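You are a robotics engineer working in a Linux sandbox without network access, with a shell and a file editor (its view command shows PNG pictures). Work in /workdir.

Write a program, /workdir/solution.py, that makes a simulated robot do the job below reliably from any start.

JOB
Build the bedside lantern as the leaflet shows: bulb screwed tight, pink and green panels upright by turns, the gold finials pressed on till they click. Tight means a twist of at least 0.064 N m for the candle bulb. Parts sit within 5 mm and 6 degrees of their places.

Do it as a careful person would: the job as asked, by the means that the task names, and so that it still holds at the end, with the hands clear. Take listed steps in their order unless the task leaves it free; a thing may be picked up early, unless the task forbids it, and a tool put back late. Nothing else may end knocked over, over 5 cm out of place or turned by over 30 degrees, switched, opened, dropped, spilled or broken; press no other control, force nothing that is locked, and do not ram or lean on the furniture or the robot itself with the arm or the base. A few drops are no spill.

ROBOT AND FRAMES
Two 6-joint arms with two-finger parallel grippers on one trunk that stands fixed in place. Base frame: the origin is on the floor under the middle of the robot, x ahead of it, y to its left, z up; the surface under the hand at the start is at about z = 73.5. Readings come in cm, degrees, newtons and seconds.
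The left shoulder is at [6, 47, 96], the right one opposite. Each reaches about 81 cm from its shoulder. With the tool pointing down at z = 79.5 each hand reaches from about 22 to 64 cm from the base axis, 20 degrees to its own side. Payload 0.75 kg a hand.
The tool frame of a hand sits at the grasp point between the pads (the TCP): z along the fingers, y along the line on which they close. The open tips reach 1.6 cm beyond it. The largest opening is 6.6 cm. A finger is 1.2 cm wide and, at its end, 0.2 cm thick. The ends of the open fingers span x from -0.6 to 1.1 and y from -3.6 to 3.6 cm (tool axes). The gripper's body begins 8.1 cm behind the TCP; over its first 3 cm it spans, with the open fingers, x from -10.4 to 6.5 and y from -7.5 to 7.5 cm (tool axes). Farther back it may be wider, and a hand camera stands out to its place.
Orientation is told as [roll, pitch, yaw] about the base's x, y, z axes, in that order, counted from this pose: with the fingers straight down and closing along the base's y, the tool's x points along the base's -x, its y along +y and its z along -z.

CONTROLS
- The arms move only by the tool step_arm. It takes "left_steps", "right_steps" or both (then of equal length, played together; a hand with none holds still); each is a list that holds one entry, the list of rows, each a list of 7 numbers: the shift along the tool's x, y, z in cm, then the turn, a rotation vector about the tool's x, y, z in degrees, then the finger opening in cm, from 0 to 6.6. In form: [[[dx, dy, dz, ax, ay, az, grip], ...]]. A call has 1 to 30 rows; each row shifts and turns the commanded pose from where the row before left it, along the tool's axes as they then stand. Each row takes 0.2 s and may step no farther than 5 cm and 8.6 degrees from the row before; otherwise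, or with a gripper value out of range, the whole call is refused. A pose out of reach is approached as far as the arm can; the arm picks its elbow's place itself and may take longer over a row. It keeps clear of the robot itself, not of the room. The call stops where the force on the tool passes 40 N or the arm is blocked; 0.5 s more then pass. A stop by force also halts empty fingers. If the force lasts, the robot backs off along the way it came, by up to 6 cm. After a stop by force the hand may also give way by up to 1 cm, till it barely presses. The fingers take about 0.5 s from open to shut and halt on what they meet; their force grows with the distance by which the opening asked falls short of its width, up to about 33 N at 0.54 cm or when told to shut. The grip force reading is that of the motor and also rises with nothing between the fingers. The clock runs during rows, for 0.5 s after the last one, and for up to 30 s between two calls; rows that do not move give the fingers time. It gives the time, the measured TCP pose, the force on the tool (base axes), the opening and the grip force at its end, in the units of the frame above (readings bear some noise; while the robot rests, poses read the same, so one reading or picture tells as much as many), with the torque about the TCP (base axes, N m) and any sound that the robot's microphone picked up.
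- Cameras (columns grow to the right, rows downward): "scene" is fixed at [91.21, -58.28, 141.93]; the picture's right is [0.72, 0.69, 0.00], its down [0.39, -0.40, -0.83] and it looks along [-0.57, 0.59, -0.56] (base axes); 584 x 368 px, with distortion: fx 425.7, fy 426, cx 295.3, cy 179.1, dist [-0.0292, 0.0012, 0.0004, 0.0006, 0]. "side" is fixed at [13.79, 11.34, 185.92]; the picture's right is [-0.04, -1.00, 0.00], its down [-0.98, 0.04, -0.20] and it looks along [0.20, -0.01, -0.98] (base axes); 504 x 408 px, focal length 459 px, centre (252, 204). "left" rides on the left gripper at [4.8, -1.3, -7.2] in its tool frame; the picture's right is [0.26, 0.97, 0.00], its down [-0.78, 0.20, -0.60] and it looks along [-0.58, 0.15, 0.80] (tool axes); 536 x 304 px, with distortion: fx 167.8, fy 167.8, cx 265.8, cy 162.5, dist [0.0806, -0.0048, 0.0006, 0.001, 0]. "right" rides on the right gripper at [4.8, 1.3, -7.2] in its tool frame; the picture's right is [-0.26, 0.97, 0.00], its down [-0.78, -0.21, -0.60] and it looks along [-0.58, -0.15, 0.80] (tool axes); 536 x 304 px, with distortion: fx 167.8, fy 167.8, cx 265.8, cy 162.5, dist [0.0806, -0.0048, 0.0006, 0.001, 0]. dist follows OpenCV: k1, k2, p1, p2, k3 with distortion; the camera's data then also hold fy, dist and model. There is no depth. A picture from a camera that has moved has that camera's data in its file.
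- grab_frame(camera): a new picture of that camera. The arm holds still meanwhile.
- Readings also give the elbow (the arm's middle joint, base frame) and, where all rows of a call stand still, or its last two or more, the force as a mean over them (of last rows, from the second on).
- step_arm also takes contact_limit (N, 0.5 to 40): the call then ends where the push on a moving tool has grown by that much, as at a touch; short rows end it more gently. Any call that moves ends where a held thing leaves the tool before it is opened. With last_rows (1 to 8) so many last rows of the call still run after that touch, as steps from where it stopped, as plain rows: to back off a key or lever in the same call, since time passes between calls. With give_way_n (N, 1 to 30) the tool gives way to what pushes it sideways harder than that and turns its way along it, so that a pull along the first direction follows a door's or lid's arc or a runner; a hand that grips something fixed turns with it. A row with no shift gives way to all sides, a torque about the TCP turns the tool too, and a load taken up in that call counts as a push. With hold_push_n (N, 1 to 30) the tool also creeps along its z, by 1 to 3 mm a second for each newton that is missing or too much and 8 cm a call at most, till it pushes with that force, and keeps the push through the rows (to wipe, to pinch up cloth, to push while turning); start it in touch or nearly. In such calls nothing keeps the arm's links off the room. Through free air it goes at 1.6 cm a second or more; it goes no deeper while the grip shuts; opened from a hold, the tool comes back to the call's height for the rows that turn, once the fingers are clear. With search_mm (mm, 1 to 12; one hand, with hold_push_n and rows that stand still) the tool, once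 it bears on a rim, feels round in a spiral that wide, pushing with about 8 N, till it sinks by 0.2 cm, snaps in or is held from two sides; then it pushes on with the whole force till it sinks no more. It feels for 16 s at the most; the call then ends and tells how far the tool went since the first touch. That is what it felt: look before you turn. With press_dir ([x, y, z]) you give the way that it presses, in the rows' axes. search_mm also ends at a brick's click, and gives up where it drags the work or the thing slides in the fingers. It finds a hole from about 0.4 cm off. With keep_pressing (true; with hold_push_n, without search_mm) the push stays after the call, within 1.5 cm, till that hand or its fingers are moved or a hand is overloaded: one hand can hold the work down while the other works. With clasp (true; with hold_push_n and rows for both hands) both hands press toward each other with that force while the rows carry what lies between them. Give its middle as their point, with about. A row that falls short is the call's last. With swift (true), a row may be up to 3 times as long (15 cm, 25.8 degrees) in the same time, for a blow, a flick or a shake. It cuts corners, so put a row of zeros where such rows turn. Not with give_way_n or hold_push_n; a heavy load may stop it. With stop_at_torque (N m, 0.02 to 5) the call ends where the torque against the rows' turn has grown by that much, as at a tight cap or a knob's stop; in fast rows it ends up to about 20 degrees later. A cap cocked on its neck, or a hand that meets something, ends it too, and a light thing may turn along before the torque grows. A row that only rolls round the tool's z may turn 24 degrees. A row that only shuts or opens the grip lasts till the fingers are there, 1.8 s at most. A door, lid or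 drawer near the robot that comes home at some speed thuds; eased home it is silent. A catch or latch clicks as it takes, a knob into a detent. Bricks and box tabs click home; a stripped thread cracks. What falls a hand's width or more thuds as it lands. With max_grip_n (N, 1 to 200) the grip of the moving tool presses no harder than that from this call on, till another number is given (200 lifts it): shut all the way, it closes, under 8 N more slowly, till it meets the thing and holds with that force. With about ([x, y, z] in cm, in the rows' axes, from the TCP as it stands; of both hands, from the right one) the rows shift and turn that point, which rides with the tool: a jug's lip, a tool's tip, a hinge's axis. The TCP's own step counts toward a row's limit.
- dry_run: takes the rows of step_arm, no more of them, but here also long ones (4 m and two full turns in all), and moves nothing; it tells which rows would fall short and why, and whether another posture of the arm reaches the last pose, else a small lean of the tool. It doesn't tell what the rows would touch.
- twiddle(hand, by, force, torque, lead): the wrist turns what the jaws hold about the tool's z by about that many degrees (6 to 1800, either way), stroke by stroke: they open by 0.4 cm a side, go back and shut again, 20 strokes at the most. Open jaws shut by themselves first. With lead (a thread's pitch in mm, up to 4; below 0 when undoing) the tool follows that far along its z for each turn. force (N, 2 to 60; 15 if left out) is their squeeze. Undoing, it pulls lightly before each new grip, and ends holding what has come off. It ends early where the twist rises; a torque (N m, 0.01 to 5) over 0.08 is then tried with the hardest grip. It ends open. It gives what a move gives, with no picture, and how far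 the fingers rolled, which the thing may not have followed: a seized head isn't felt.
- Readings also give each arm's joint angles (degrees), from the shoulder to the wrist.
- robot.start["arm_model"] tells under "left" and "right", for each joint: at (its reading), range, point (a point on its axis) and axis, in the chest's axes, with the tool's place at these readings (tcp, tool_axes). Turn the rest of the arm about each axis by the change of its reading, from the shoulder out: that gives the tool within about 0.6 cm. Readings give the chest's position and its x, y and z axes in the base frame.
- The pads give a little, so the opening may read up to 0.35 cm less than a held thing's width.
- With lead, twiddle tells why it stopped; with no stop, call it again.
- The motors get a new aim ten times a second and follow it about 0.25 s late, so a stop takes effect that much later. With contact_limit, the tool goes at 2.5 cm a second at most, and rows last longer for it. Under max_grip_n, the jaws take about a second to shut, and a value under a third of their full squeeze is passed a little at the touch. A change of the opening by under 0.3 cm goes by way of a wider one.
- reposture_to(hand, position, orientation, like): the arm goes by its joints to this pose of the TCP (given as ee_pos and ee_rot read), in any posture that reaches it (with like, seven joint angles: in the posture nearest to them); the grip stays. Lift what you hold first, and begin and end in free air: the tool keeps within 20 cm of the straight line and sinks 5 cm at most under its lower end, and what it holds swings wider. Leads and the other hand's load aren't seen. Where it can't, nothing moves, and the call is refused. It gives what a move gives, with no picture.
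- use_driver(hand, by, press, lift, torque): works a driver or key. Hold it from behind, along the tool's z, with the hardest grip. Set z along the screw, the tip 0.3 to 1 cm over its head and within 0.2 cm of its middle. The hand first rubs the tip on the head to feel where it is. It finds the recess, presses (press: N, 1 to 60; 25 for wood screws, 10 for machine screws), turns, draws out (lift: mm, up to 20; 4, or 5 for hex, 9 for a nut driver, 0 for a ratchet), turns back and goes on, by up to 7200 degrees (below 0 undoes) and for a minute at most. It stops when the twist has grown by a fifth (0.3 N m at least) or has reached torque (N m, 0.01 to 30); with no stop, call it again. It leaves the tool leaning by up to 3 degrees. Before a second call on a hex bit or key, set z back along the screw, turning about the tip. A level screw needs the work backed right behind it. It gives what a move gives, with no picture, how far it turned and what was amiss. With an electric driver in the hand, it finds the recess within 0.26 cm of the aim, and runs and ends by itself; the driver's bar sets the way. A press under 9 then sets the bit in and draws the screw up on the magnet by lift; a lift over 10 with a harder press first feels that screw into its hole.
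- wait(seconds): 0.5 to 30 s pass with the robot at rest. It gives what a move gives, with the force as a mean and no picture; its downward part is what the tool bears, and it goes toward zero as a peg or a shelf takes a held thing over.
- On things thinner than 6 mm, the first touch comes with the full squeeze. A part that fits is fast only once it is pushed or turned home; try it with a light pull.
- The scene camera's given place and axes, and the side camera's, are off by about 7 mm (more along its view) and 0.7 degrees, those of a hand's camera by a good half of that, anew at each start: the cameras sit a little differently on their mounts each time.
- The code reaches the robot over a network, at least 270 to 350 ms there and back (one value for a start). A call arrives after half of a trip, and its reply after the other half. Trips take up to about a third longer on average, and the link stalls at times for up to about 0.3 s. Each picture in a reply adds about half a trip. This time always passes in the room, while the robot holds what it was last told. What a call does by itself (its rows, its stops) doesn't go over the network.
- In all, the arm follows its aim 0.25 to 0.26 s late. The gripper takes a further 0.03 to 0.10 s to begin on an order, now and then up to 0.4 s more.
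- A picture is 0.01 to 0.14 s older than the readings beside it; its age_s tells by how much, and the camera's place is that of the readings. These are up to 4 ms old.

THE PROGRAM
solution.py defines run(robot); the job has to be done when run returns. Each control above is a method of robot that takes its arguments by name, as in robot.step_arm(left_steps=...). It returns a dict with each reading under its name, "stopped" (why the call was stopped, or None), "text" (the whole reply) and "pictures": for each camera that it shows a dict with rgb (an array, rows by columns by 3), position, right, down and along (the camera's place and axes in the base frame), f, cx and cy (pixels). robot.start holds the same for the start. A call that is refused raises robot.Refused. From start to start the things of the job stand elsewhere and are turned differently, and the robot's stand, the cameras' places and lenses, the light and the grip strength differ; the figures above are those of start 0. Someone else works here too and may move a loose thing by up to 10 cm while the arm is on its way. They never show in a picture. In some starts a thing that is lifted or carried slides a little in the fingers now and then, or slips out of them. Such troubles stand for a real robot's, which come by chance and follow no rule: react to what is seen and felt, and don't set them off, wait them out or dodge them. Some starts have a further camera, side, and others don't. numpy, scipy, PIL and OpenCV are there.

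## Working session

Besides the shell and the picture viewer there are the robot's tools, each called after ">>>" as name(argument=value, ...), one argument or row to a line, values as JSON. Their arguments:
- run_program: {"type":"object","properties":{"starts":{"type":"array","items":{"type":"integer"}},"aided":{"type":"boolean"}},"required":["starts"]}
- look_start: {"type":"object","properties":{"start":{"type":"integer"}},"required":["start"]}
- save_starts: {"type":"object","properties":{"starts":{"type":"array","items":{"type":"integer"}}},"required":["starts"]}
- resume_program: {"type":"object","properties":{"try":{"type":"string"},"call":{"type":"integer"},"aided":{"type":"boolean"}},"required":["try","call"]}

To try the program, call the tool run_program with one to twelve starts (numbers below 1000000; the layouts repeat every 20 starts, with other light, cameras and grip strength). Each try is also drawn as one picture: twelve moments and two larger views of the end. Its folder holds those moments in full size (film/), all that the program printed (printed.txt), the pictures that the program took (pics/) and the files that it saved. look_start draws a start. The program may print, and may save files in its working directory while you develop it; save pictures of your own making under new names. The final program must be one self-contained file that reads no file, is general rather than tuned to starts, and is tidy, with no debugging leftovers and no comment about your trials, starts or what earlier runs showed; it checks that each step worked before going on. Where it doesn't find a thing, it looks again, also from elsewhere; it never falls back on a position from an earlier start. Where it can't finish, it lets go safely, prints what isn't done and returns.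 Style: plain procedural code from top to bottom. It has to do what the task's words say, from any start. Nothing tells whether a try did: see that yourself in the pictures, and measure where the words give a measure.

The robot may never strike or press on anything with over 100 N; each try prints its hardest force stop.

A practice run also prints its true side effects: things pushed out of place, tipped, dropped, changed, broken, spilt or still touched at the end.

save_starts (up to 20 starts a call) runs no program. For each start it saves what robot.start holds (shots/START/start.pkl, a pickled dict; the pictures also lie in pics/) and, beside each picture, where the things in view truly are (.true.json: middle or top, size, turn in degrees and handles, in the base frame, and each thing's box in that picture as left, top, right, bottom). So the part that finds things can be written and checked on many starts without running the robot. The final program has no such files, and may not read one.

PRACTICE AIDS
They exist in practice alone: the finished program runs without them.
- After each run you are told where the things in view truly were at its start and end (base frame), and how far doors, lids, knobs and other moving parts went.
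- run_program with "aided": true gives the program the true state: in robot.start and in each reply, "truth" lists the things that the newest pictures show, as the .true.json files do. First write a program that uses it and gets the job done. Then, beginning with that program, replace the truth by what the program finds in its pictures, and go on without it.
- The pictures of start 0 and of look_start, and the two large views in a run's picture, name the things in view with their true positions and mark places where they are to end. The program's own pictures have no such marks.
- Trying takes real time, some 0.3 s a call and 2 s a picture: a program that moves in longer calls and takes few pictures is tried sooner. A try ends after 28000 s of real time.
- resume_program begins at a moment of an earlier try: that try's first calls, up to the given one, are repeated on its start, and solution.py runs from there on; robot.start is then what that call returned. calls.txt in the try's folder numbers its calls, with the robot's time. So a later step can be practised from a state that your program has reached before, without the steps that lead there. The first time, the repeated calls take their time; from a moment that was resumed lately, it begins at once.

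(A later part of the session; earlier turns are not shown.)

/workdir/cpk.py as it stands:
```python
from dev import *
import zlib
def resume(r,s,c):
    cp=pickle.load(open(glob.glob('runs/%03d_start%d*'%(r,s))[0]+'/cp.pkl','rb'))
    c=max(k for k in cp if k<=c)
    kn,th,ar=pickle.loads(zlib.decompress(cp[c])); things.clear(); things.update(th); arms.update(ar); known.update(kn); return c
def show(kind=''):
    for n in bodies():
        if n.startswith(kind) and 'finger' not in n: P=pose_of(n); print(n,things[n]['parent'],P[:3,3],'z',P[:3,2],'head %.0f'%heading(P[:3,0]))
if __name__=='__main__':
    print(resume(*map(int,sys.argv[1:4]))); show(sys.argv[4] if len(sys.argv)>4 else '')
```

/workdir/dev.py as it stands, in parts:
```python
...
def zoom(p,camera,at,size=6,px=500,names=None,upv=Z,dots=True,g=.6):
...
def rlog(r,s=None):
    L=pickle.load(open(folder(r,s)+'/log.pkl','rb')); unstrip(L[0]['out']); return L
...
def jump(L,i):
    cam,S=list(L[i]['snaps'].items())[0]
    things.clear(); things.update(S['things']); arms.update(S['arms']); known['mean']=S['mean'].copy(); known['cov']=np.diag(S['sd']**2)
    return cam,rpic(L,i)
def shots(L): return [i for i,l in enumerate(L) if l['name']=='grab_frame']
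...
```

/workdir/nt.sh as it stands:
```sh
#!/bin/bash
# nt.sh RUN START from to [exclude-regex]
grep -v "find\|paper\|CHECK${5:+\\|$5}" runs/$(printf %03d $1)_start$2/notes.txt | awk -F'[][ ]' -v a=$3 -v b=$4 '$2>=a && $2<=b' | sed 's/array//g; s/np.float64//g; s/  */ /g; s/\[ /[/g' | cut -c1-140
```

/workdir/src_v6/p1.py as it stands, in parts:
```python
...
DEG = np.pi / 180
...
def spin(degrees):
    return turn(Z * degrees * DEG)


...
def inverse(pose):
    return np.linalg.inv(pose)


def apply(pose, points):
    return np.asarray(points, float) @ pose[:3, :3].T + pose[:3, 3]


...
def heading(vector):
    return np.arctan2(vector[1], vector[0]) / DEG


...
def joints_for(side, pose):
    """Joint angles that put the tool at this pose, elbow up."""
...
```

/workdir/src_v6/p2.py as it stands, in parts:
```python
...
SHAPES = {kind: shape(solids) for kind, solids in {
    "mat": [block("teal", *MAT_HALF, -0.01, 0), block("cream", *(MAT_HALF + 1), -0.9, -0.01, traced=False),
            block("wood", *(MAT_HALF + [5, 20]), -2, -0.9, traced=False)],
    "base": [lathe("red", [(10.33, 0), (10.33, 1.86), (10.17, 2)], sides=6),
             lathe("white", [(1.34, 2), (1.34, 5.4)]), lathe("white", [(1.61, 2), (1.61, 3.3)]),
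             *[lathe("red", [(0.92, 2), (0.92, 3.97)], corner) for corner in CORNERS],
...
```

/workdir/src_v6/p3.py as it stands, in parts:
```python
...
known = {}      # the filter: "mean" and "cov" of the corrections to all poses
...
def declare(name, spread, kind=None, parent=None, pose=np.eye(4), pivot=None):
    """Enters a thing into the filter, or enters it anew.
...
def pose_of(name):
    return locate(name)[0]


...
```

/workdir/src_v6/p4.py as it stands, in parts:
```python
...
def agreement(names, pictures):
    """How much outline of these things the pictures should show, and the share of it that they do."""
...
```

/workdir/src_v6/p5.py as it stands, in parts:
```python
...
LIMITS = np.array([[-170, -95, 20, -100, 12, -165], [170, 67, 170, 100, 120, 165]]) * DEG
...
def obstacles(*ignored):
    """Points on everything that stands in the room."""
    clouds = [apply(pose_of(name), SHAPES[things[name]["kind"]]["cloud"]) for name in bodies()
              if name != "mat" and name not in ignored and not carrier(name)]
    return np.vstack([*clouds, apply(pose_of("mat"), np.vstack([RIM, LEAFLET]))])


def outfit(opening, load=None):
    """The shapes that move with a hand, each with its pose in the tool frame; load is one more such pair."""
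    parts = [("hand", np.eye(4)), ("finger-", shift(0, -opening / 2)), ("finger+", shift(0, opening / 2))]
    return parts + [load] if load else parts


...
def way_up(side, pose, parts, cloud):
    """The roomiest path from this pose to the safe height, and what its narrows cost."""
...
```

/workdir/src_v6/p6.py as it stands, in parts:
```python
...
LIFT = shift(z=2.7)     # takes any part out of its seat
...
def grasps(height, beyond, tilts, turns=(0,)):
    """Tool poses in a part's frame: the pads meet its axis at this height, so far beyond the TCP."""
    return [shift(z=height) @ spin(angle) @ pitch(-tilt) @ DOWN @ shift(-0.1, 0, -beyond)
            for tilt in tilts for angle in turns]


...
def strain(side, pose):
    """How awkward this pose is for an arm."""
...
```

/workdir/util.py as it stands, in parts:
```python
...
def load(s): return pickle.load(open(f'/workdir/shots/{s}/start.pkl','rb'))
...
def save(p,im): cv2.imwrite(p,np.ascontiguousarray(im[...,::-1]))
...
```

>>> run_program(
  starts=[81,89,93,94,95,96,97,99,80,84,85,98],
)

```text
start 81: the program ran to its end; ended at 1192 s after 726 calls; force stops 0; side effects: none; picture: runs/017_start81/film.png
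truly, at the start (base frame, cm): lantern base middle [38.7, 5.2, 77.1], turned -90.0 degrees; lantern post middle [46.7, 20.2, 82.4], turned -90.0 degrees; plum blossom panel middle [46.2, 32.4, 81.2], turned -90.0 degrees; lantern post middle [43.7, 25.2, 82.4], turned -90.0 degrees; bamboo panel middle [38.2, 32.4, 81.2], turned -90.0 degrees; lantern post middle [39.9, 20.2, 82.4], turned -90.0 degrees; plum blossom panel middle [30.2, 32.4, 81.2], turned -90.0 degrees; lantern post middle [36.9, 25.2, 82.4], turned -90.0 degrees; bamboo panel middle [46.1, 40.9, 81.2], turned -90.0 degrees; lantern post middle [33.1, 20.2, 82.4], turned -90.0 degrees; plum blossom panel middle [38.1, 40.9, 81.2], turned -90.0 degrees; lantern post middle [30.1, 25.2, 82.4], turned -90.0 degrees; bamboo panel middle [30.1, 40.9, 81.2], turned -90.0 degrees; lantern crown middle [37.8, -17.3, 76.4], turned -90.0 degrees; gold finial middle [32.8, -31.0, 75.6], turned -54.0 degrees; gold finial middle [36.4, -30.3, 75.6], turned -90.0 degrees
truly, at the end (base frame, cm): lantern base middle [38.2, 5.8, 77.1], turned -90.0 degrees; lantern post middle [38.3, 13.8, 84.4], turned -104.0 degrees; plum blossom panel middle [31.3, 5.8, 83.2], turned -90.0 degrees; lantern post middle [38.2, -2.2, 84.4], turned -115.0 degrees; bamboo panel middle [45.2, 5.8, 83.2], turned -90.0 degrees; lantern post middle [31.3, 9.9, 84.4], turned -104.0 degrees; plum blossom panel middle [41.7, -0.1, 83.2], turned -151.0 degrees; lantern post middle [31.3, 1.9, 84.4], turned -107.0 degrees; bamboo panel middle [34.8, -0.2, 83.2], turned -30.0 degrees; lantern post middle [45.2, 1.8, 84.4], turned -102.0 degrees; plum blossom panel middle [41.8, 11.8, 83.2], turned -31.0 degrees; lantern post middle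 [45.2, 9.8, 84.4], turned -105.0 degrees; bamboo panel middle [34.7, 11.8, 83.2], turned 30.0 degrees; lantern crown middle [38.2, 5.8, 92.2], turned 30.0 degrees; gold finial middle [38.2, -2.1, 92.6], turned -133.0 degrees; gold finial middle [45.2, 9.8, 92.6], turned 100.0 degrees
The lantern is built.

start 89: the program ran to its end; ended at 1269 s after 737 calls; force stops 0; side effects: none; picture: runs/017_start89/film.png
truly, at the start (base frame, cm): lantern base middle [33.0, -3.8, 77.1], turned -92.0 degrees; lantern post middle [41.5, 10.9, 82.4], turned -92.0 degrees; plum blossom panel middle [41.5, 23.1, 81.2], turned -92.0 degrees; lantern post middle [38.7, 16.0, 82.4], turned -92.0 degrees; bamboo panel middle [33.5, 23.4, 81.2], turned -92.0 degrees; lantern post middle [34.7, 11.1, 82.4], turned -92.0 degrees; plum blossom panel middle [25.5, 23.7, 81.2], turned -92.0 degrees; lantern post middle [31.9, 16.2, 82.4], turned -92.0 degrees; bamboo panel middle [41.8, 31.6, 81.2], turned -92.0 degrees; lantern post middle [27.9, 11.4, 82.4], turned -92.0 degrees; plum blossom panel middle [33.8, 31.9, 81.2], turned -92.0 degrees; lantern post middle [25.1, 16.5, 82.4], turned -92.0 degrees; bamboo panel middle [25.8, 32.2, 81.2], turned -92.0 degrees; lantern crown middle [31.1, -26.3, 76.4], turned -92.0 degrees; gold finial middle [26.2, -39.9, 75.6], turned 113.0 degrees; gold finial middle [30.2, -40.9, 75.6], turned 176.0 degrees
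truly, at the end (base frame, cm): lantern base middle [32.6, -4.2, 77.1], turned -92.0 degrees; lantern post middle [32.3, -12.2, 84.4], turned -102.0 degrees; plum blossom panel middle [25.7, -3.9, 83.2], turned -92.0 degrees; lantern post middle [39.7, -0.5, 84.4], turned -105.0 degrees; bamboo panel middle [39.5, -4.5, 83.2], turned -92.0 degrees; lantern post middle [25.9, 0.1, 84.4], turned -108.0 degrees; plum blossom panel middle [35.9, -10.3, 83.2], turned -152.0 degrees; lantern post middle [25.5, -7.9, 84.4], turned -108.0 degrees; bamboo panel middle [28.9, -10.0, 83.2], turned -32.0 degrees; lantern post middle [39.4, -8.5, 84.4], turned -102.0 degrees; plum blossom panel middle [36.4, 1.6, 83.2], turned -33.0 degrees; lantern post middle [33.0, 3.8, 84.4], turned -98.0 degrees; bamboo panel middle [29.4, 1.9, 83.2], turned 28.0 degrees; lantern crown middle [32.6, -4.2, 92.2], turned -92.0 degrees; gold finial middle [33.0, 3.7, 92.6], turned -53.0 degrees; gold finial middle [39.7, -0.5, 92.6], turned -23.0 degrees
The lantern is built.

start 93: the program ran to its end; ended at 1342 s after 744 calls; force stops 0; side effects: none; picture: runs/017_start93/film.png
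truly, at the start (base frame, cm): lantern base middle [28.8, 3.0, 77.1], turned -91.0 degrees; lantern post middle [37.0, 17.9, 82.4], turned -91.0 degrees; plum blossom panel middle [36.7, 30.1, 81.2], turned -91.0 degrees; lantern post middle [34.1, 23.0, 82.4], turned -91.0 degrees; bamboo panel middle [28.7, 30.2, 81.2], turned -91.0 degrees; lantern post middle [30.2, 18.0, 82.4], turned -91.0 degrees; plum blossom panel middle [20.7, 30.4, 81.2], turned -91.0 degrees; lantern post middle [27.3, 23.1, 82.4], turned -91.0 degrees; bamboo panel middle [36.8, 38.6, 81.2], turned -91.0 degrees; lantern post middle [23.4, 18.1, 82.4], turned -91.0 degrees; plum blossom panel middle [28.8, 38.7, 81.2], turned -91.0 degrees; lantern post middle [20.5, 23.2, 82.4], turned -91.0 degrees; bamboo panel middle [20.8, 38.8, 81.2], turned -91.0 degrees; lantern crown middle [27.5, -19.4, 76.4], turned -91.0 degrees; gold finial middle [20.4, -32.4, 75.6], turned -91.0 degrees; gold finial middle [27.6, -35.3, 75.6], turned 51.0 degrees
truly, at the end (base frame, cm): lantern base middle [28.3, 3.8, 77.1], turned -90.0 degrees; lantern post middle [21.4, -0.2, 84.4], turned -123.0 degrees; plum blossom panel middle [21.4, 3.8, 83.2], turned -90.0 degrees; lantern post middle [35.3, 7.7, 84.4], turned -96.0 degrees; bamboo panel middle [24.9, -2.3, 83.2], turned -30.0 degrees; lantern post middle [21.4, 7.8, 84.4], turned -120.0 degrees; plum blossom panel middle [31.9, -2.2, 83.2], turned -150.0 degrees; lantern post middle [35.3, -0.3, 84.4], turned -83.0 degrees; bamboo panel middle [25.0, 9.8, 83.2], turned -150.0 degrees; lantern post middle [28.3, -4.2, 84.4], turned -100.0 degrees; plum blossom panel middle [31.9, 9.7, 83.2], turned -30.0 degrees; lantern post middle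 [28.4, 11.8, 84.4], turned -85.0 degrees; bamboo panel middle [35.3, 3.8, 83.2], turned -90.0 degrees; lantern crown middle [28.3, 3.8, 92.2], turned -30.0 degrees; gold finial middle [35.3, -0.3, 92.6], turned 99.0 degrees; gold finial middle [28.4, 11.8, 92.6], turned -98.0 degrees
Trouble: the finial 1 isn't where it was.
Trouble: there is no way to bring the finial 5 to its place.
Trouble: there is no way to bring the finial 5 to its place.
Trouble: there is no way to bring the finial 5 to its place.
Trouble: there is no way to bring the finial 5 to its place.
Trouble: there is no way to bring the finial 5 to its place.
Trouble: there is no way to bring the finial 5 to its place.
Trouble: the left arm was stopped: out of reach.
Trouble: there is no way to bring the finial 5 to its place.
Trouble: the left arm was stopped: out of reach.
Trouble: there is no way to bring the finial 5 to its place.
Trouble: there is no way to bring the finial 5 to its place.
Not done: finial.

start 94: the program ran to its end; ended at 1248 s after 743 calls; force stops 0; side effects: none; picture: runs/017_start94/film.png
truly, at the start (base frame, cm): lantern base middle [42.9, 5.7, 77.1], turned -91.0 degrees; lantern post middle [51.1, 20.6, 82.4], turned -91.0 degrees; plum blossom panel middle [50.8, 32.8, 81.2], turned -91.0 degrees; lantern post middle [48.2, 25.6, 82.4], turned -91.0 degrees; bamboo panel middle [42.8, 32.9, 81.2], turned -91.0 degrees; lantern post middle [44.3, 20.7, 82.4], turned -91.0 degrees; plum blossom panel middle [34.8, 33.0, 81.2], turned -91.0 degrees; lantern post middle [41.4, 25.7, 82.4], turned -91.0 degrees; bamboo panel middle [50.9, 41.3, 81.2], turned -91.0 degrees; lantern post middle [37.5, 20.8, 82.4], turned -91.0 degrees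; plum blossom panel middle [42.9, 41.4, 81.2], turned -91.0 degrees; lantern post middle [34.6, 25.8, 82.4], turned -91.0 degrees; bamboo panel middle [34.9, 41.5, 81.2], turned -91.0 degrees; lantern crown middle [41.6, -16.8, 76.4], turned -91.0 degrees; gold finial middle [36.8, -31.1, 75.6], turned -88.0 degrees; gold finial middle [41.8, -30.5, 75.6], turned 100.0 degrees
truly, at the end (base frame, cm): lantern base middle [42.6, 5.9, 77.1], turned -90.0 degrees; lantern post middle [49.5, 9.8, 84.4], turned -103.0 degrees; plum blossom panel middle [35.7, 5.8, 83.2], turned -90.0 degrees; lantern post middle [42.6, 13.9, 84.4], turned -120.0 degrees; bamboo panel middle [49.5, 5.9, 83.2], turned -90.0 degrees; lantern post middle [35.7, 9.9, 84.4], turned -101.0 degrees; plum blossom panel middle [46.0, -0.1, 83.2], turned -151.0 degrees; lantern post middle [42.5, -2.1, 84.4], turned -110.0 degrees; bamboo panel middle [39.0, -0.1, 83.2], turned -30.0 degrees; lantern post middle [49.5, 1.8, 84.4], turned -96.0 degrees; plum blossom panel middle [46.1, 11.8, 83.2], turned -30.0 degrees; lantern post middle [35.7, 1.9, 84.4], turned -104.0 degrees; bamboo panel middle [39.1, 11.8, 83.2], turned 30.0 degrees; lantern crown middle [42.6, 5.9, 92.2], turned 30.0 degrees; gold finial middle [42.6, 13.9, 92.6], turned 63.0 degrees; gold finial middle [49.5, 9.8, 92.6], turned -99.0 degrees
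Trouble: the finial 5 isn't where it was.
The lantern is built.

start 95: the program ran to its end; ended at 1522 s after 865 calls; force stops 0; side effects: none; picture: runs/017_start95/film.png
truly, at the start (base frame, cm): lantern base middle [37.5, 0.0, 77.1], turned -90.0 degrees; lantern post middle [45.5, 15.0, 82.4], turned -90.0 degrees; plum blossom panel middle [45.0, 27.2, 81.2], turned -90.0 degrees; lantern post middle [42.5, 20.0, 82.4], turned -90.0 degrees; bamboo panel middle [37.0, 27.2, 81.2], turned -90.0 degrees; lantern post middle [38.7, 15.0, 82.4], turned -90.0 degrees; plum blossom panel middle [29.0, 27.2, 81.2], turned -90.0 degrees; lantern post middle [35.7, 20.0, 82.4], turned -90.0 degrees; bamboo panel middle [45.0, 35.7, 81.2], turned -90.0 degrees; lantern post middle [31.9, 15.0, 82.4], turned -90.0 degrees; plum blossom panel middle [37.0, 35.7, 81.2], turned -90.0 degrees; lantern post middle [28.9, 20.0, 82.4], turned -90.0 degrees; bamboo panel middle [29.0, 35.7, 81.2], turned -90.0 degrees; lantern crown middle [36.5, -22.5, 76.4], turned -90.0 degrees; gold finial middle [29.5, -35.5, 75.6], turned -90.0 degrees; gold finial middle [34.4, -37.5, 75.6], turned 96.0 degrees
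truly, at the end (base frame, cm): lantern base middle [37.4, 0.0, 77.1], turned -90.0 degrees; lantern post middle [44.4, -3.9, 84.4], turned -104.0 degrees; plum blossom panel middle [30.5, 0.0, 83.2], turned -90.0 degrees; lantern post middle [44.4, 4.1, 84.4], turned -107.0 degrees; bamboo panel middle [34.0, -6.0, 83.2], turned -30.0 degrees; lantern post middle [30.5, -4.0, 84.4], turned -116.0 degrees; plum blossom panel middle [40.9, -5.9, 83.2], turned -149.0 degrees; lantern post middle [37.4, 8.1, 84.4], turned -106.0 degrees; bamboo panel middle [44.4, 0.1, 83.2], turned -90.0 degrees; lantern post middle [37.5, -7.9, 84.4], turned -84.0 degrees; plum blossom panel middle [40.9, 6.1, 83.2], turned -30.0 degrees; lantern post middle [30.5, 4.0, 84.4], turned -106.0 degrees; bamboo panel middle [34.0, 6.1, 83.2], turned 31.0 degrees; lantern crown middle [37.4, 0.0, 92.2], turned -29.0 degrees; gold finial middle [37.4, 8.1, 92.6], turned 139.0 degrees; gold finial middle [30.5, 4.0, 92.6], turned -95.0 degrees
Trouble: no finial could be put in its place.
Trouble: no finial could be put in its place.
The lantern is built.

start 96: the program ran to its end; ended at 1364 s after 777 calls; force stops 0; side effects: none; picture: runs/017_start96/film.png
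truly, at the start (base frame, cm): lantern base middle [38.0, 11.4, 77.1], turned -91.0 degrees; lantern post middle [46.1, 26.3, 82.4], turned -91.0 degrees; plum blossom panel middle [45.7, 38.5, 81.2], turned -91.0 degrees; lantern post middle [43.1, 31.4, 82.4], turned -91.0 degrees; bamboo panel middle [37.7, 38.6, 81.2], turned -91.0 degrees; lantern post middle [39.3, 26.4, 82.4], turned -91.0 degrees; plum blossom panel middle [29.7, 38.7, 81.2], turned -91.0 degrees; lantern post middle [36.3, 31.4, 82.4], turned -91.0 degrees; bamboo panel middle [45.8, 47.0, 81.2], turned -91.0 degrees; lantern post middle [32.5, 26.4, 82.4], turned -91.0 degrees; plum blossom panel middle [37.8, 47.1, 81.2], turned -91.0 degrees; lantern post middle [29.5, 31.5, 82.4], turned -91.0 degrees; bamboo panel middle [29.8, 47.2, 81.2], turned -91.0 degrees; lantern crown middle [36.8, -11.1, 76.4], turned -91.0 degrees; gold finial middle [29.6, -24.0, 75.6], turned -91.0 degrees; gold finial middle [34.0, -24.0, 75.6], turned -168.0 degrees
truly, at the end (base frame, cm): lantern base middle [38.1, 11.3, 77.1], turned -91.0 degrees; lantern post middle [44.9, 7.1, 84.4], turned -103.0 degrees; plum blossom panel middle [31.2, 11.4, 83.2], turned -91.0 degrees; lantern post middle [38.0, 3.2, 84.4], turned -123.0 degrees; bamboo panel middle [45.0, 11.1, 83.2], turned -91.0 degrees; lantern post middle [38.2, 19.3, 84.4], turned -98.0 degrees; plum blossom panel middle [41.4, 5.2, 83.2], turned 29.0 degrees; lantern post middle [45.1, 15.2, 84.4], turned -86.0 degrees; bamboo panel middle [34.6, 17.2, 83.2], turned 29.0 degrees; lantern post middle [31.1, 7.3, 84.4], turned -105.0 degrees; plum blossom panel middle [41.6, 17.2, 83.2], turned 149.0 degrees; lantern post middle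 [31.2, 15.4, 84.4], turned -101.0 degrees; bamboo panel middle [34.6, 5.3, 83.2], turned 149.0 degrees; lantern crown middle [38.1, 11.2, 92.2], turned -91.0 degrees; gold finial middle [38.1, 19.3, 92.6], turned 160.0 degrees; gold finial middle [31.2, 15.4, 92.6], turned 87.0 degrees
The lantern is built.

start 97: the program ran to its end; ended at 1373 s after 813 calls; force stops 0; side effects: none; picture: runs/017_start97/film.png
truly, at the start (base frame, cm): lantern base middle [38.9, 7.0, 77.1], turned -89.0 degrees; lantern post middle [46.7, 22.1, 82.4], turned -89.0 degrees; plum blossom panel middle [46.1, 34.3, 81.2], turned -89.0 degrees; lantern post middle [43.7, 27.0, 82.4], turned -89.0 degrees; bamboo panel middle [38.1, 34.2, 81.2], turned -89.0 degrees; lantern post middle [39.9, 22.0, 82.4], turned -89.0 degrees; plum blossom panel middle [30.1, 34.1, 81.2], turned -89.0 degrees; lantern post middle [36.9, 27.0, 82.4], turned -89.0 degrees; bamboo panel middle [46.0, 42.8, 81.2], turned -89.0 degrees; lantern post middle [33.1, 21.9, 82.4], turned -89.0 degrees; plum blossom panel middle [38.0, 42.7, 81.2], turned -89.0 degrees; lantern post middle [30.1, 26.9, 82.4], turned -89.0 degrees; bamboo panel middle [30.0, 42.6, 81.2], turned -89.0 degrees; lantern crown middle [38.1, -15.5, 76.4], turned -89.0 degrees; gold finial middle [31.9, -29.2, 75.6], turned 116.0 degrees; gold finial middle [36.7, -28.5, 75.6], turned -89.0 degrees
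truly, at the end (base frame, cm): lantern base middle [38.7, 7.0, 77.1], turned -89.0 degrees; lantern post middle [31.8, 3.0, 84.4], turned -122.0 degrees; plum blossom panel middle [31.5, 7.0, 83.2], turned -89.0 degrees; lantern post middle [38.8, -0.9, 84.4], turned -117.0 degrees; bamboo panel middle [45.7, 7.1, 83.2], turned -89.0 degrees; lantern post middle [38.7, 15.1, 84.4], turned -101.0 degrees; plum blossom panel middle [42.3, 1.1, 83.2], turned -150.0 degrees; lantern post middle [45.6, 11.1, 84.4], turned -98.0 degrees; bamboo panel middle [35.3, 1.0, 83.2], turned -29.0 degrees; lantern post middle [45.7, 3.1, 84.4], turned -103.0 degrees; plum blossom panel middle [42.2, 13.0, 83.2], turned -29.0 degrees; lantern post middle [31.8, 11.0, 84.4], turned -91.0 degrees; bamboo panel middle [35.2, 13.0, 83.2], turned 31.0 degrees; lantern crown middle [38.7, 7.0, 92.2], turned 31.0 degrees; gold finial middle [45.7, 3.1, 92.6], turned -28.0 degrees; gold finial middle [38.7, 15.1, 92.6], turned 59.0 degrees
Trouble: a green doesn't sit as it should.
Trouble: the finial 4 isn't where it was.
The lantern is built.

start 99: the program ran to its end; ended at 1282 s after 741 calls; force stops 0; side effects: none; picture: runs/017_start99/film.png
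truly, at the start (base frame, cm): lantern base middle [32.8, 3.0, 77.1], turned -88.0 degrees; lantern post middle [40.3, 18.3, 82.4], turned -88.0 degrees; plum blossom panel middle [39.4, 30.4, 81.2], turned -88.0 degrees; lantern post middle [37.2, 23.2, 82.4], turned -88.0 degrees; bamboo panel middle [31.4, 30.2, 81.2], turned -88.0 degrees; lantern post middle [33.5, 18.0, 82.4], turned -88.0 degrees; plum blossom panel middle [23.5, 29.9, 81.2], turned -88.0 degrees; lantern post middle [30.4, 22.9, 82.4], turned -88.0 degrees; bamboo panel middle [39.2, 38.9, 81.2], turned -88.0 degrees; lantern post middle [26.7, 17.8, 82.4], turned -88.0 degrees; plum blossom panel middle [31.2, 38.7, 81.2], turned -88.0 degrees; lantern post middle [23.6, 22.7, 82.4], turned -88.0 degrees; bamboo panel middle [23.2, 38.4, 81.2], turned -88.0 degrees; lantern crown middle [32.6, -19.5, 76.4], turned -88.0 degrees; gold finial middle [26.0, -32.7, 75.6], turned -88.0 degrees; gold finial middle [31.5, -32.6, 75.6], turned -88.0 degrees
truly, at the end (base frame, cm): lantern base middle [32.6, 3.6, 77.1], turned -89.0 degrees; lantern post middle [39.4, 7.8, 84.4], turned -101.0 degrees; plum blossom panel middle [36.2, -2.4, 83.2], turned -148.0 degrees; lantern post middle [39.6, -0.2, 84.4], turned -92.0 degrees; bamboo panel middle [29.3, -2.5, 83.2], turned -29.0 degrees; lantern post middle [25.6, 7.4, 84.4], turned -116.0 degrees; plum blossom panel middle [25.7, 3.4, 83.2], turned -89.0 degrees; lantern post middle [32.8, -4.4, 84.4], turned -112.0 degrees; bamboo panel middle [39.5, 3.8, 83.2], turned -89.0 degrees; lantern post middle [25.8, -0.6, 84.4], turned -96.0 degrees; plum blossom panel middle [35.9, 9.7, 83.2], turned -29.0 degrees; lantern post middle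 [32.4, 11.6, 84.4], turned -76.0 degrees; bamboo panel middle [29.1, 9.5, 83.2], turned -149.0 degrees; lantern crown middle [32.6, 3.6, 92.2], turned -89.0 degrees; gold finial middle [32.4, 11.6, 92.6], turned 100.0 degrees; gold finial middle [39.4, 7.8, 92.6], turned 97.0 degrees
Trouble: the crown isn't where it was.
The lantern is built.

start 80: the program ran to its end; ended at 1275 s after 741 calls; force stops 0; side effects: none; picture: runs/017_start80/film.png
truly, at the start (base frame, cm): lantern base middle [39.0, 9.4, 77.1], turned -89.0 degrees; lantern post middle [46.7, 24.5, 82.4], turned -89.0 degrees; plum blossom panel middle [46.0, 36.7, 81.2], turned -89.0 degrees; lantern post middle [43.6, 29.4, 82.4], turned -89.0 degrees; bamboo panel middle [38.0, 36.5, 81.2], turned -89.0 degrees; lantern post middle [39.9, 24.4, 82.4], turned -89.0 degrees; plum blossom panel middle [30.0, 36.4, 81.2], turned -89.0 degrees; lantern post middle [36.8, 29.3, 82.4], turned -89.0 degrees; bamboo panel middle [45.8, 45.2, 81.2], turned -89.0 degrees; lantern post middle [33.1, 24.2, 82.4], turned -89.0 degrees; plum blossom panel middle [37.8, 45.0, 81.2], turned -89.0 degrees; lantern post middle [30.0, 29.2, 82.4], turned -89.0 degrees; bamboo panel middle [29.8, 44.9, 81.2], turned -89.0 degrees; lantern crown middle [40.0, -14.7, 76.4], turned 7.0 degrees; gold finial middle [31.7, -26.3, 75.6], turned -89.0 degrees; gold finial middle [37.2, -26.2, 75.6], turned -89.0 degrees
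truly, at the end (base frame, cm): lantern base middle [38.8, 9.7, 77.1], turned -89.0 degrees; lantern post middle [32.0, 5.6, 84.4], turned -103.0 degrees; plum blossom panel middle [31.9, 9.6, 83.2], turned -89.0 degrees; lantern post middle [45.7, 13.8, 84.4], turned -116.0 degrees; bamboo panel middle [45.7, 9.8, 83.2], turned -90.0 degrees; lantern post middle [38.7, 17.7, 84.4], turned -102.0 degrees; plum blossom panel middle [42.3, 3.7, 83.2], turned -149.0 degrees; lantern post middle [45.8, 5.8, 84.4], turned -112.0 degrees; bamboo panel middle [35.4, 3.7, 83.2], turned -29.0 degrees; lantern post middle [39.0, 1.7, 84.4], turned -99.0 degrees; plum blossom panel middle [42.2, 15.7, 83.2], turned -29.0 degrees; lantern post middle [31.8, 13.6, 84.4], turned -98.0 degrees; bamboo panel middle [35.3, 15.6, 83.2], turned 31.0 degrees; lantern crown middle [38.8, 9.7, 92.2], turned 31.0 degrees; gold finial middle [45.8, 5.7, 92.6], turned 69.0 degrees; gold finial middle [45.7, 13.8, 92.6], turned 57.0 degrees
Trouble: the finial 3 doesn't lie as it seemed.
Trouble: the finial 6 doesn't lie as it seemed.
The lantern is built.

start 84: the program ran to its end; ended at 1310 s after 735 calls; force stops 0; side effects: none; picture: runs/017_start84/film.png
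truly, at the start (base frame, cm): lantern base middle [37.5, 0.0, 77.1], turned -90.0 degrees; lantern post middle [45.5, 15.0, 82.4], turned -90.0 degrees; plum blossom panel middle [45.0, 27.2, 81.2], turned -90.0 degrees; lantern post middle [42.5, 20.0, 82.4], turned -90.0 degrees; bamboo panel middle [37.0, 27.2, 81.2], turned -90.0 degrees; lantern post middle [38.7, 15.0, 82.4], turned -90.0 degrees; plum blossom panel middle [29.0, 27.2, 81.2], turned -90.0 degrees; lantern post middle [35.7, 20.0, 82.4], turned -90.0 degrees; bamboo panel middle [45.0, 35.7, 81.2], turned -90.0 degrees; lantern post middle [31.9, 15.0, 82.4], turned -90.0 degrees; plum blossom panel middle [37.0, 35.7, 81.2], turned -90.0 degrees; lantern post middle [28.9, 20.0, 82.4], turned -90.0 degrees; bamboo panel middle [29.0, 35.7, 81.2], turned -90.0 degrees; lantern crown middle [36.5, -22.5, 76.4], turned -90.0 degrees; gold finial middle [29.5, -35.5, 75.6], turned -90.0 degrees; gold finial middle [35.0, -35.5, 75.6], turned -90.0 degrees
truly, at the end (base frame, cm): lantern base middle [37.6, -0.1, 77.1], turned -90.0 degrees; lantern post middle [44.5, -4.1, 84.4], turned -81.0 degrees; plum blossom panel middle [30.6, -0.1, 83.2], turned -90.0 degrees; lantern post middle [44.5, 3.9, 84.4], turned -107.0 degrees; bamboo panel middle [34.0, -6.1, 83.2], turned -30.0 degrees; lantern post middle [30.6, 3.9, 84.4], turned -91.0 degrees; plum blossom panel middle [41.0, -6.1, 83.2], turned -150.0 degrees; lantern post middle [30.6, -4.1, 84.4], turned -125.0 degrees; bamboo panel middle [44.5, 0.0, 83.2], turned -90.0 degrees; lantern post middle [37.5, -8.1, 84.4], turned -103.0 degrees; plum blossom panel middle [40.9, 5.9, 83.2], turned -30.0 degrees; lantern post middle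 [37.6, 7.9, 84.4], turned -86.0 degrees; bamboo panel middle [34.0, 5.9, 83.2], turned 30.0 degrees; lantern crown middle [37.5, -0.1, 92.2], turned -30.0 degrees; gold finial middle [37.6, 7.9, 92.6], turned 147.0 degrees; gold finial middle [44.5, -4.1, 92.6], turned 74.0 degrees
The lantern is built.

start 85: the program ran to its end; ended at 1349 s after 782 calls; force stops 0; side effects: none; picture: runs/017_start85/film.png
truly, at the start (base frame, cm): lantern base middle [37.5, 0.0, 77.1], turned -90.0 degrees; lantern post middle [45.5, 15.0, 82.4], turned -90.0 degrees; plum blossom panel middle [45.0, 27.2, 81.2], turned -90.0 degrees; lantern post middle [42.5, 20.0, 82.4], turned -90.0 degrees; bamboo panel middle [37.0, 27.2, 81.2], turned -90.0 degrees; lantern post middle [38.7, 15.0, 82.4], turned -90.0 degrees; plum blossom panel middle [29.0, 27.2, 81.2], turned -90.0 degrees; lantern post middle [35.7, 20.0, 82.4], turned -90.0 degrees; bamboo panel middle [45.0, 35.7, 81.2], turned -90.0 degrees; lantern post middle [31.9, 15.0, 82.4], turned -90.0 degrees; plum blossom panel middle [37.0, 35.7, 81.2], turned -90.0 degrees; lantern post middle [28.9, 20.0, 82.4], turned -90.0 degrees; bamboo panel middle [29.0, 35.7, 81.2], turned -90.0 degrees; lantern crown middle [44.1, -22.7, 76.4], turned -91.0 degrees; gold finial middle [29.5, -35.5, 75.6], turned -90.0 degrees; gold finial middle [42.6, -34.5, 75.6], turned -172.0 degrees
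truly, at the end (base frame, cm): lantern base middle [37.2, 0.7, 77.1], turned -91.0 degrees; lantern post middle [30.3, -3.3, 84.4], turned -125.0 degrees; plum blossom panel middle [30.3, 0.7, 83.2], turned -91.0 degrees; lantern post middle [44.1, -3.4, 84.4], turned -94.0 degrees; bamboo panel middle [33.8, -5.0, 83.2], turned -31.0 degrees; lantern post middle [37.3, 8.7, 84.4], turned -104.0 degrees; plum blossom panel middle [40.7, -5.3, 83.2], turned -151.0 degrees; lantern post middle [44.2, 4.6, 84.4], turned -100.0 degrees; bamboo panel middle [44.1, 0.6, 83.2], turned -91.0 degrees; lantern post middle [37.1, -7.4, 84.4], turned -101.0 degrees; plum blossom panel middle [40.7, 6.6, 83.2], turned -31.0 degrees; lantern post middle [30.3, 4.7, 84.4], turned -111.0 degrees; bamboo panel middle [33.9, 6.7, 83.2], turned 29.0 degrees; lantern crown middle [37.2, 0.7, 92.2], turned -91.0 degrees; gold finial middle [30.3, 4.7, 92.6], turned -177.0 degrees; gold finial middle [37.1, -7.4, 92.6], turned -160.0 degrees
Trouble: the finial 2 isn't where it was.
The lantern is built.

start 98: the program ran to its end; ended at 1438 s after 842 calls; force stops 0; side effects: none; picture: runs/017_start98/film.png
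truly, at the start (base frame, cm): lantern base middle [39.6, -0.1, 77.1], turned 84.0 degrees; lantern post middle [45.5, 15.0, 82.4], turned -90.0 degrees; plum blossom panel middle [45.0, 27.2, 81.2], turned -90.0 degrees; lantern post middle [42.5, 20.0, 82.4], turned -90.0 degrees; bamboo panel middle [37.0, 27.2, 81.2], turned -90.0 degrees; lantern post middle [38.7, 15.0, 82.4], turned -90.0 degrees; plum blossom panel middle [29.0, 27.2, 81.2], turned -90.0 degrees; lantern post middle [35.7, 20.0, 82.4], turned -90.0 degrees; bamboo panel middle [45.0, 35.7, 81.2], turned -90.0 degrees; lantern post middle [31.9, 15.0, 82.4], turned -90.0 degrees; plum blossom panel middle [37.0, 35.7, 81.2], turned -90.0 degrees; lantern post middle [28.9, 20.0, 82.4], turned -90.0 degrees; bamboo panel middle [29.0, 35.7, 81.2], turned -90.0 degrees; lantern crown middle [36.5, -22.5, 76.4], turned -90.0 degrees; gold finial middle [29.5, -35.5, 75.6], turned -90.0 degrees; gold finial middle [35.0, -35.5, 75.6], turned -90.0 degrees
truly, at the end (base frame, cm): lantern base middle [39.4, -0.4, 77.1], turned 84.0 degrees; lantern post middle [45.8, -5.2, 84.4], turned -87.0 degrees; plum blossom panel middle [32.5, 0.3, 83.2], turned -96.0 degrees; lantern post middle [38.4, -8.4, 84.4], turned -134.0 degrees; bamboo panel middle [46.2, -1.1, 83.2], turned -96.0 degrees; lantern post middle [32.0, -3.6, 84.4], turned -95.0 degrees; plum blossom panel middle [42.2, -6.7, 83.2], turned -156.0 degrees; lantern post middle [40.3, 7.6, 84.4], turned -110.0 degrees; bamboo panel middle [35.3, -6.0, 83.2], turned -36.0 degrees; lantern post middle [46.7, 2.8, 84.4], turned -86.0 degrees; plum blossom panel middle [43.4, 5.2, 83.2], turned -36.0 degrees; lantern post middle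 [32.9, 4.3, 84.4], turned -104.0 degrees; bamboo panel middle [36.5, 5.9, 83.2], turned 24.0 degrees; lantern crown middle [39.4, -0.4, 92.2], turned -36.0 degrees; gold finial middle [33.0, 4.4, 92.6], turned 163.0 degrees; gold finial middle [45.8, -5.2, 92.6], turned 77.0 degrees
Trouble: the bulb isn't where it was.
Trouble: a pink doesn't sit as it should.
The lantern is built.
```

```bash
cd /workdir; python cpk.py 17 93 2000 finial; ./nt.sh 17 93 640 2000 | grep -vE "\] (lower|hover|press|inspect|at|opening|held|placed|missing) " | cut -c1-230 | tail -50
```

```text
743
finial 2 crown [35.32  0.23 91.19] z [0.01 0.   1.  ] head -169
finial 3 crown [21.44  0.05 91.05] z [ 0. -0.  1.] head -9
finial 1 crown [28.22 12.12 91.24] z [0.   0.01 1.  ] head -149
finial 4 crown [35.16  8.22 91.25] z [ 0.02 -0.    1.  ] head -150
finial 5 None [ 19.68 -50.05  73.48] z [0. 0. 1.] head 3
finial 6 crown [21.33  7.97 91.19] z [ 0.01 -0.    1.  ] head -169
[640 1133s] step_arm ['heard: snap']
[644 1137s] plan 0.82 right finial 3 28.00
[658 1164s] again finial 3 0.59 0.65 [-0.04 -0. 0.08 -0.01 -0.41 -0.01]
[660 1166s] again finial 3 0.59 0.57 [-0.04 -0. 0.07 0. -1.06 -0. ]
[662 1169s] again finial 3 0.50 0.49 [-0.04 -0. 0.1 -0. 0.41 -0. ]
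[664 1173s] step_arm ['heard: snap']
[668 1177s] plan 12 None None None
[668 1177s] TROUBLE there is no way to bring the finial 5 to its place
[676 1192s] plan 12 None None None
[676 1192s] TROUBLE there is no way to bring the finial 5 to its place
[685 1215s] plan 12 None None None
[685 1215s] TROUBLE there is no way to bring the finial 5 to its place
[693 1230s] plan 12 None None None
[693 1230s] TROUBLE there is no way to bring the finial 5 to its place
[701 1245s] plan 12 None None None
[701 1245s] TROUBLE there is no way to bring the finial 5 to its place
[709 1260s] plan 12 None None None
[709 1260s] TROUBLE there is no way to bring the finial 5 to its place
[714 1272s] step_arm ["left hand out of reach, approached as far as the arm can: row 7 (row 7: the arm would meet the robot's body; short by
[715 1273s] TROUBLE the left arm was stopped: out of reach
[723 1286s] plan 12 None None None
[723 1286s] TROUBLE there is no way to bring the finial 5 to its place
[726 1299s] step_arm ["left hand out of reach, approached as far as the arm can: row 7 (row 7: the arm would meet the robot's body; short by
[727 1300s] TROUBLE the left arm was stopped: out of reach
[735 1312s] plan 12 None None None
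[735 1312s] TROUBLE there is no way to bring the finial 5 to its place
[743 1333s] plan 12 None None None
[743 1333s] TROUBLE there is no way to bring the finial 5 to its place
[744 1342s] cpu 143.78
```

View /workdir/runs/017_start93/film.png

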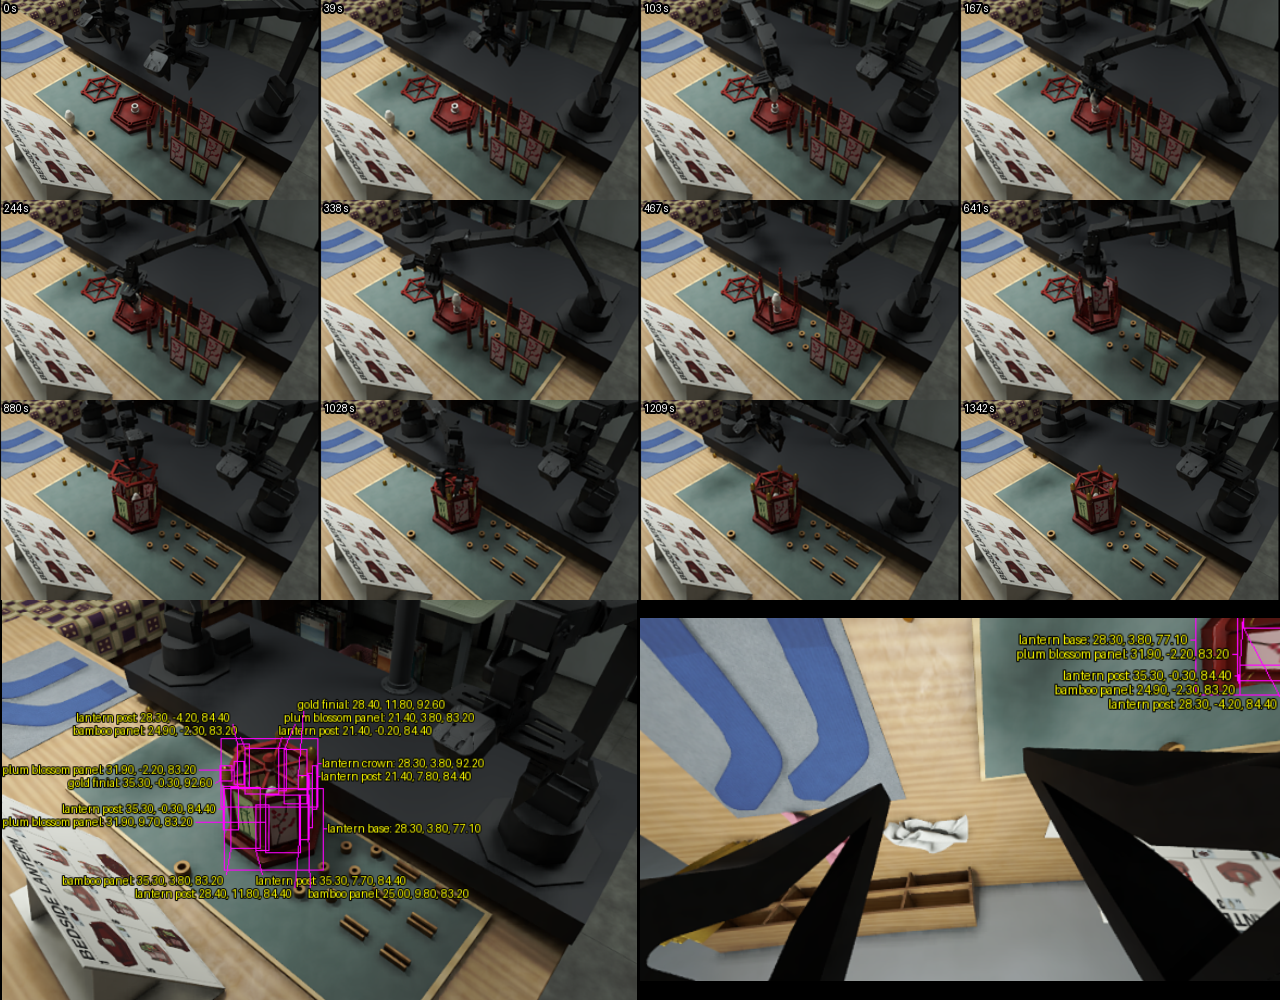

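```bash
cd /workdir && cat > t.py <<'P'
from cpk import *
import dev
resume(17,93,668); known['berth']=0
print(pose_of('mat')[:3,3])
P=pose_of('finial 5'); cloud=obstacles('finial 5')
for tilt in (-15,-28,-34,-40,-48,-58):
    g=grasps(1.15,.9,(tilt,))[0]
    out=[]
    for a in (-40,-20,0,20,40):
        T=P@spin(a-heading(P[:3,0]))@g
        hand=apply(T,SHAPES['hand']['cloud']); front=hand[hand[:,2]<90][:,0].min()
        c,path=way_up('right',LIFT@T,outfit(1.8,('finial',inverse(g))),cloud)
        out.append('%d: front %.1f st %.1f up %.1f bend %.0f/%.0f el %.0f'%(a,front,strain('right',T),c,joints_for('right',T)[4]/DEG,joints_for('right',path[-1])[4]/DEG,joints_for('right',path[-1])[2]/DEG))
    print(tilt,' | '.join(out))
print(LIMITS/DEG); print([ (j['range']) for j in load(0)['arm_model']['right']['joints']] if 'joints' in load(0)['arm_model']['right'] else load(0)['arm_model']['right'])
L=rlog(17,93)
for i in (712,714,726):
    print(L[i]['name'],L[i]['out'].get('left_ee_pos'),L[i]['out'].get('left_ee_rot'),L[i]['out'].get('left_joint angles'),[l for l in L[i]['out']['text'].split('\n') if 'body' in l])
P
python t.py
```

```text
[33.72  3.43 74.4 ]
-15 -40: front 14.6 st inf up 644.5 bend 28/92 el 133 | -20: front 14.7 st inf up 644.5 bend 29/92 el 132 | 0: front 15.4 st inf up 644.5 bend 28/92 el 132 | 20: front 14.7 st inf up 644.5 bend 27/92 el 133 | 40: front 14.6 st inf up 644.5 bend 25/91 el 135
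-28 -40: front 16.3 st inf up 859.3 bend 42/99 el 129 | -20: front 16.8 st inf up 644.5 bend 43/99 el 128 | 0: front 17.6 st inf up 644.5 bend 43/99 el 128 | 20: front 16.8 st inf up 644.5 bend 41/98 el 130 | 40: front 16.3 st inf up 859.3 bend 38/97 el 132
-34 -40: front 17.1 st inf up 859.3 bend 48/102 el 128 | -20: front 17.8 st inf up 429.7 bend 49/103 el 127 | 0: front 18.7 st 0.0 up 0.0 bend 49/102 el 127 | 20: front 17.8 st inf up 429.7 bend 47/101 el 128 | 40: front 17.1 st inf up 859.3 bend 44/100 el 131
-40 -40: front 17.8 st inf up 859.3 bend 54/105 el 127 | -20: front 18.8 st 0.0 up 0.0 bend 55/106 el 125 | 0: front 19.8 st 0.0 up 0.0 bend 55/106 el 125 | 20: front 18.8 st 0.0 up 0.0 bend 53/104 el 127 | 40: front 17.8 st inf up 859.3 bend 50/102 el 130
-48 -40: front 18.7 st 0.0 up 0.0 bend 62/109 el 125 | -20: front 20.1 st 0.0 up 0.0 bend 63/110 el 124 | 0: front 21.2 st 0.0 up 0.0 bend 63/110 el 124 | 20: front 20.1 st 0.0 up 0.0 bend 61/108 el 126 | 40: front 18.7 st 0.1 up 0.0 bend 57/106 el 129
-58 -40: front 19.7 st 0.0 up 0.0 bend 71/116 el 122 | -20: front 21.8 st 0.0 up 0.0 bend 72/117 el 121 | 0: front 22.9 st 0.0 up 0.0 bend 72/117 el 121 | 20: front 21.8 st 0.0 up 0.0 bend 70/116 el 123 | 40: front 19.7 st 0.1 up 13.8 bend 66/113 el 127
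[[-170.  -95.   20. -100.   12. -165.]
 [ 170.   67.  170.  100.  120.  165.]]
{'at': [57.64, 43.47, 0.0, 42.24, 0.01, 95.31, 57.28], 'range': [[-175.0, 175.0], [-104.0, 70.0], [0.0, 0.0], [2.0, 178.0], [-175.0, 175.0], [-105.0, 126.0], [-175.0, 175.0]], 'point': [[6.0, -47.0, -4.8], [6.0, -47.0, 0.0], [6.0, -47.0, 0.0], [19.36, -25.92, 17.68], [30.04, -9.07, 19.17], [35.38, -0.65, 19.92], [35.27, -0.81, 9.45]], 'axis': [[0.0, 0.0, 1.0], [-0.8447, 0.5353, 0.0], [0.0, 0.0, 0.0], [-0.8447, 0.5353, 0.0], [0.5338, 0.8423, 0.0749], [-0.8447, 0.5353, 0.0002], [-0.0097, -0.0149, -0.9998]], 'slides': [False, False, False, False, False, False, False], 'tcp': [35.19, -0.95, -0.05], 'tool_axes': [[-0.9999, -0.0053, 0.009], [-0.0054, 0.9999, -0.0149], [-0.0089, -0.0149, -0.9998]]}
step_arm [3.13, 29.07, 101.98] [-2.5, 8.2, -26.8] [89.7, -33.2, 0.0, 128.2, 8.5, 86.5, 62.4] []
step_arm [2.92, 43.37, 102.08] [-2.6, 8.0, -38.9] [94.5, -64.1, 0.0, 139.9, 8.4, 106.5, 58.0] ["left hand out of reach, approached as far as the arm can: row 7 (row 7: the arm would meet the robot's body; short by 0.6 cm and 1.0 degrees)"]
step_arm [2.14, 43.84, 102.12] [-3.1, 8.2, -39.5] [103.1, -65.1, 0.0, 140.0, 9.1, 105.8, 66.1] ["left hand out of reach, approached as far as the arm can: row 7 (row 7: the arm would meet the robot's body; short by 0.4 cm and 0.0 degrees)"]
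```

```bash
cd /workdir && for s in 95 97 98 99 80; do echo == $s; grep -nE "TROUBLE|gone|poor|rests|missing \['" runs/017_start$s/notes.txt | cut -c1-150 | head -24; done
```

```text
== 95
76:[31 49s] rests finial 6 0.61 0.62 [0. 0. 1.]
494:[584 1011s] poor finial 6 42.21 0.39
495:[584 1011s] gone finial 6
512:[584 1011s] missing ['finial 6']
519:[588 1024s] rests finial 1 0.59 0.65 [0. 0. 1.]
572:[635 1111s] rests finial 2 0.57 0.63 [0. 0. 1.]
651:[703 1227s] TROUBLE no finial could be put in its place
658:[711 1239s] missing ['finial 6']
665:[738 1285s] missing ['finial 6']
672:[766 1335s] missing ['finial 6']
674:[766 1335s] TROUBLE no finial could be put in its place
681:[774 1354s] missing ['finial 6']
688:[802 1402s] missing ['finial 6']
692:[830 1452s] rests finial 6 0.61 0.62 [0. 0. 1.]
700:[835 1472s] rests finial 6 0.53 0.59 [0. 0. 1.]
== 97
68:[31 47s] rests finial 5 0.72 0.73 [0. 0. 1.]
69:[31 47s] rests finial 6 0.68 0.69 [0. 0. 1.]
462:[537 886s] TROUBLE a green doesn't sit as it should
513:[624 1030s] poor finial 5 12.12 0.31
514:[624 1030s] gone finial 5
531:[624 1030s] missing ['finial 5']
565:[654 1090s] rests finial 3 0.68 0.74 [0. 0. 1.]
616:[698 1167s] TROUBLE the finial 4 isn't where it was
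618:[706 1178s] poor finial 4 44.26 0.00
619:[706 1178s] gone finial 4
627:[706 1178s] rests finial 4 0.71 0.72 [0. 0. 1.]
633:[706 1178s] missing ['finial 5']
639:[733 1222s] rests finial 5 0.62 0.63 [0. 0. 1.]
670:[761 1282s] rests finial 5 0.75 0.81 [0. 0. 1.]
== 98
46:[30 46s] rests finial 6 0.72 0.73 [0. 0. 1.]
58:[37 81s] TROUBLE the bulb isn't where it was
376:[458 776s] TROUBLE a pink doesn't sit as it should
378:[467 795s] poor finial 4 16.21 0.31
379:[467 795s] gone finial 4
398:[467 795s] missing ['finial 4']
660:[789 1354s] rests finial 5 0.61 0.67 [0. 0. 1.]
== 99
96:[30 47s] rests finial 6 0.71 0.72 [0. 0. 1.]
484:[535 917s] TROUBLE the crown isn't where it was
486:[544 934s] poor crown 862.82 0.07
487:[544 934s] gone crown
== 80
473:[564 946s] rests finial 2 0.74 0.80 [0. 0. 1.]
500:[588 989s] rests finial 3 0.33 0.42 [ 0.83 -0.56  0.  ]
501:[588 989s] TROUBLE the finial 3 doesn't lie as it seemed
503:[597 1008s] poor finial 3 32.53 0.33
504:[597 1008s] gone finial 3
625:[699 1195s] rests finial 6 0.57 0.83 [-0.13 -0.99  0.  ]
626:[699 1195s] TROUBLE the finial 6 doesn't lie as it seemed
633:[712 1221s] rests finial 6 0.75 0.83 [-0.14 -0.99  0.  ]
```

```bash
cd /workdir && cat > t.py <<'P'
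from dev import *
rows=[]
for s,n,I in ((95,'finial 6',(19,21,23,25,833,835)),(80,'finial 3',(21,23,25,586,588,595)),(97,'finial 5',(21,23,25,617,619,621)),(98,'finial 4',(20,22,24,460,462,464))):
    L=rlog(17,s); S=shots(L); row=[]
    for i in I:
        i=min(S,key=lambda k:abs(k-i)); cam,p=jump(L,i)
        if n not in things:
            j=next(k for k in S if k>i and n in list(L[k]['snaps'].values())[0]['things']); c2,_=jump(L,j); T=pose_of(n); cam,p=jump(L,i); declare(n,[.1]*3+[0]*3,'finial',None,T)
        known['cov']*=0.1
        due,sh=agreement([n],[p]); im=zoom(p,cam+' camera',apply(pose_of(n),1.1*Z),6,210,[n],g=.8)
        cv2.putText(im,'%d/%d %.0f %.2f'%(s,i,due,sh),(2,14),0,.5,(255,255,255)); row.append(im)
    rows.append(np.hstack(row))
save(np.vstack(rows),'v/a.png') if False else cv2.imwrite('v/a.png',np.vstack(rows)[...,::-1])
P
python t.py
```

```text
(no output)
```

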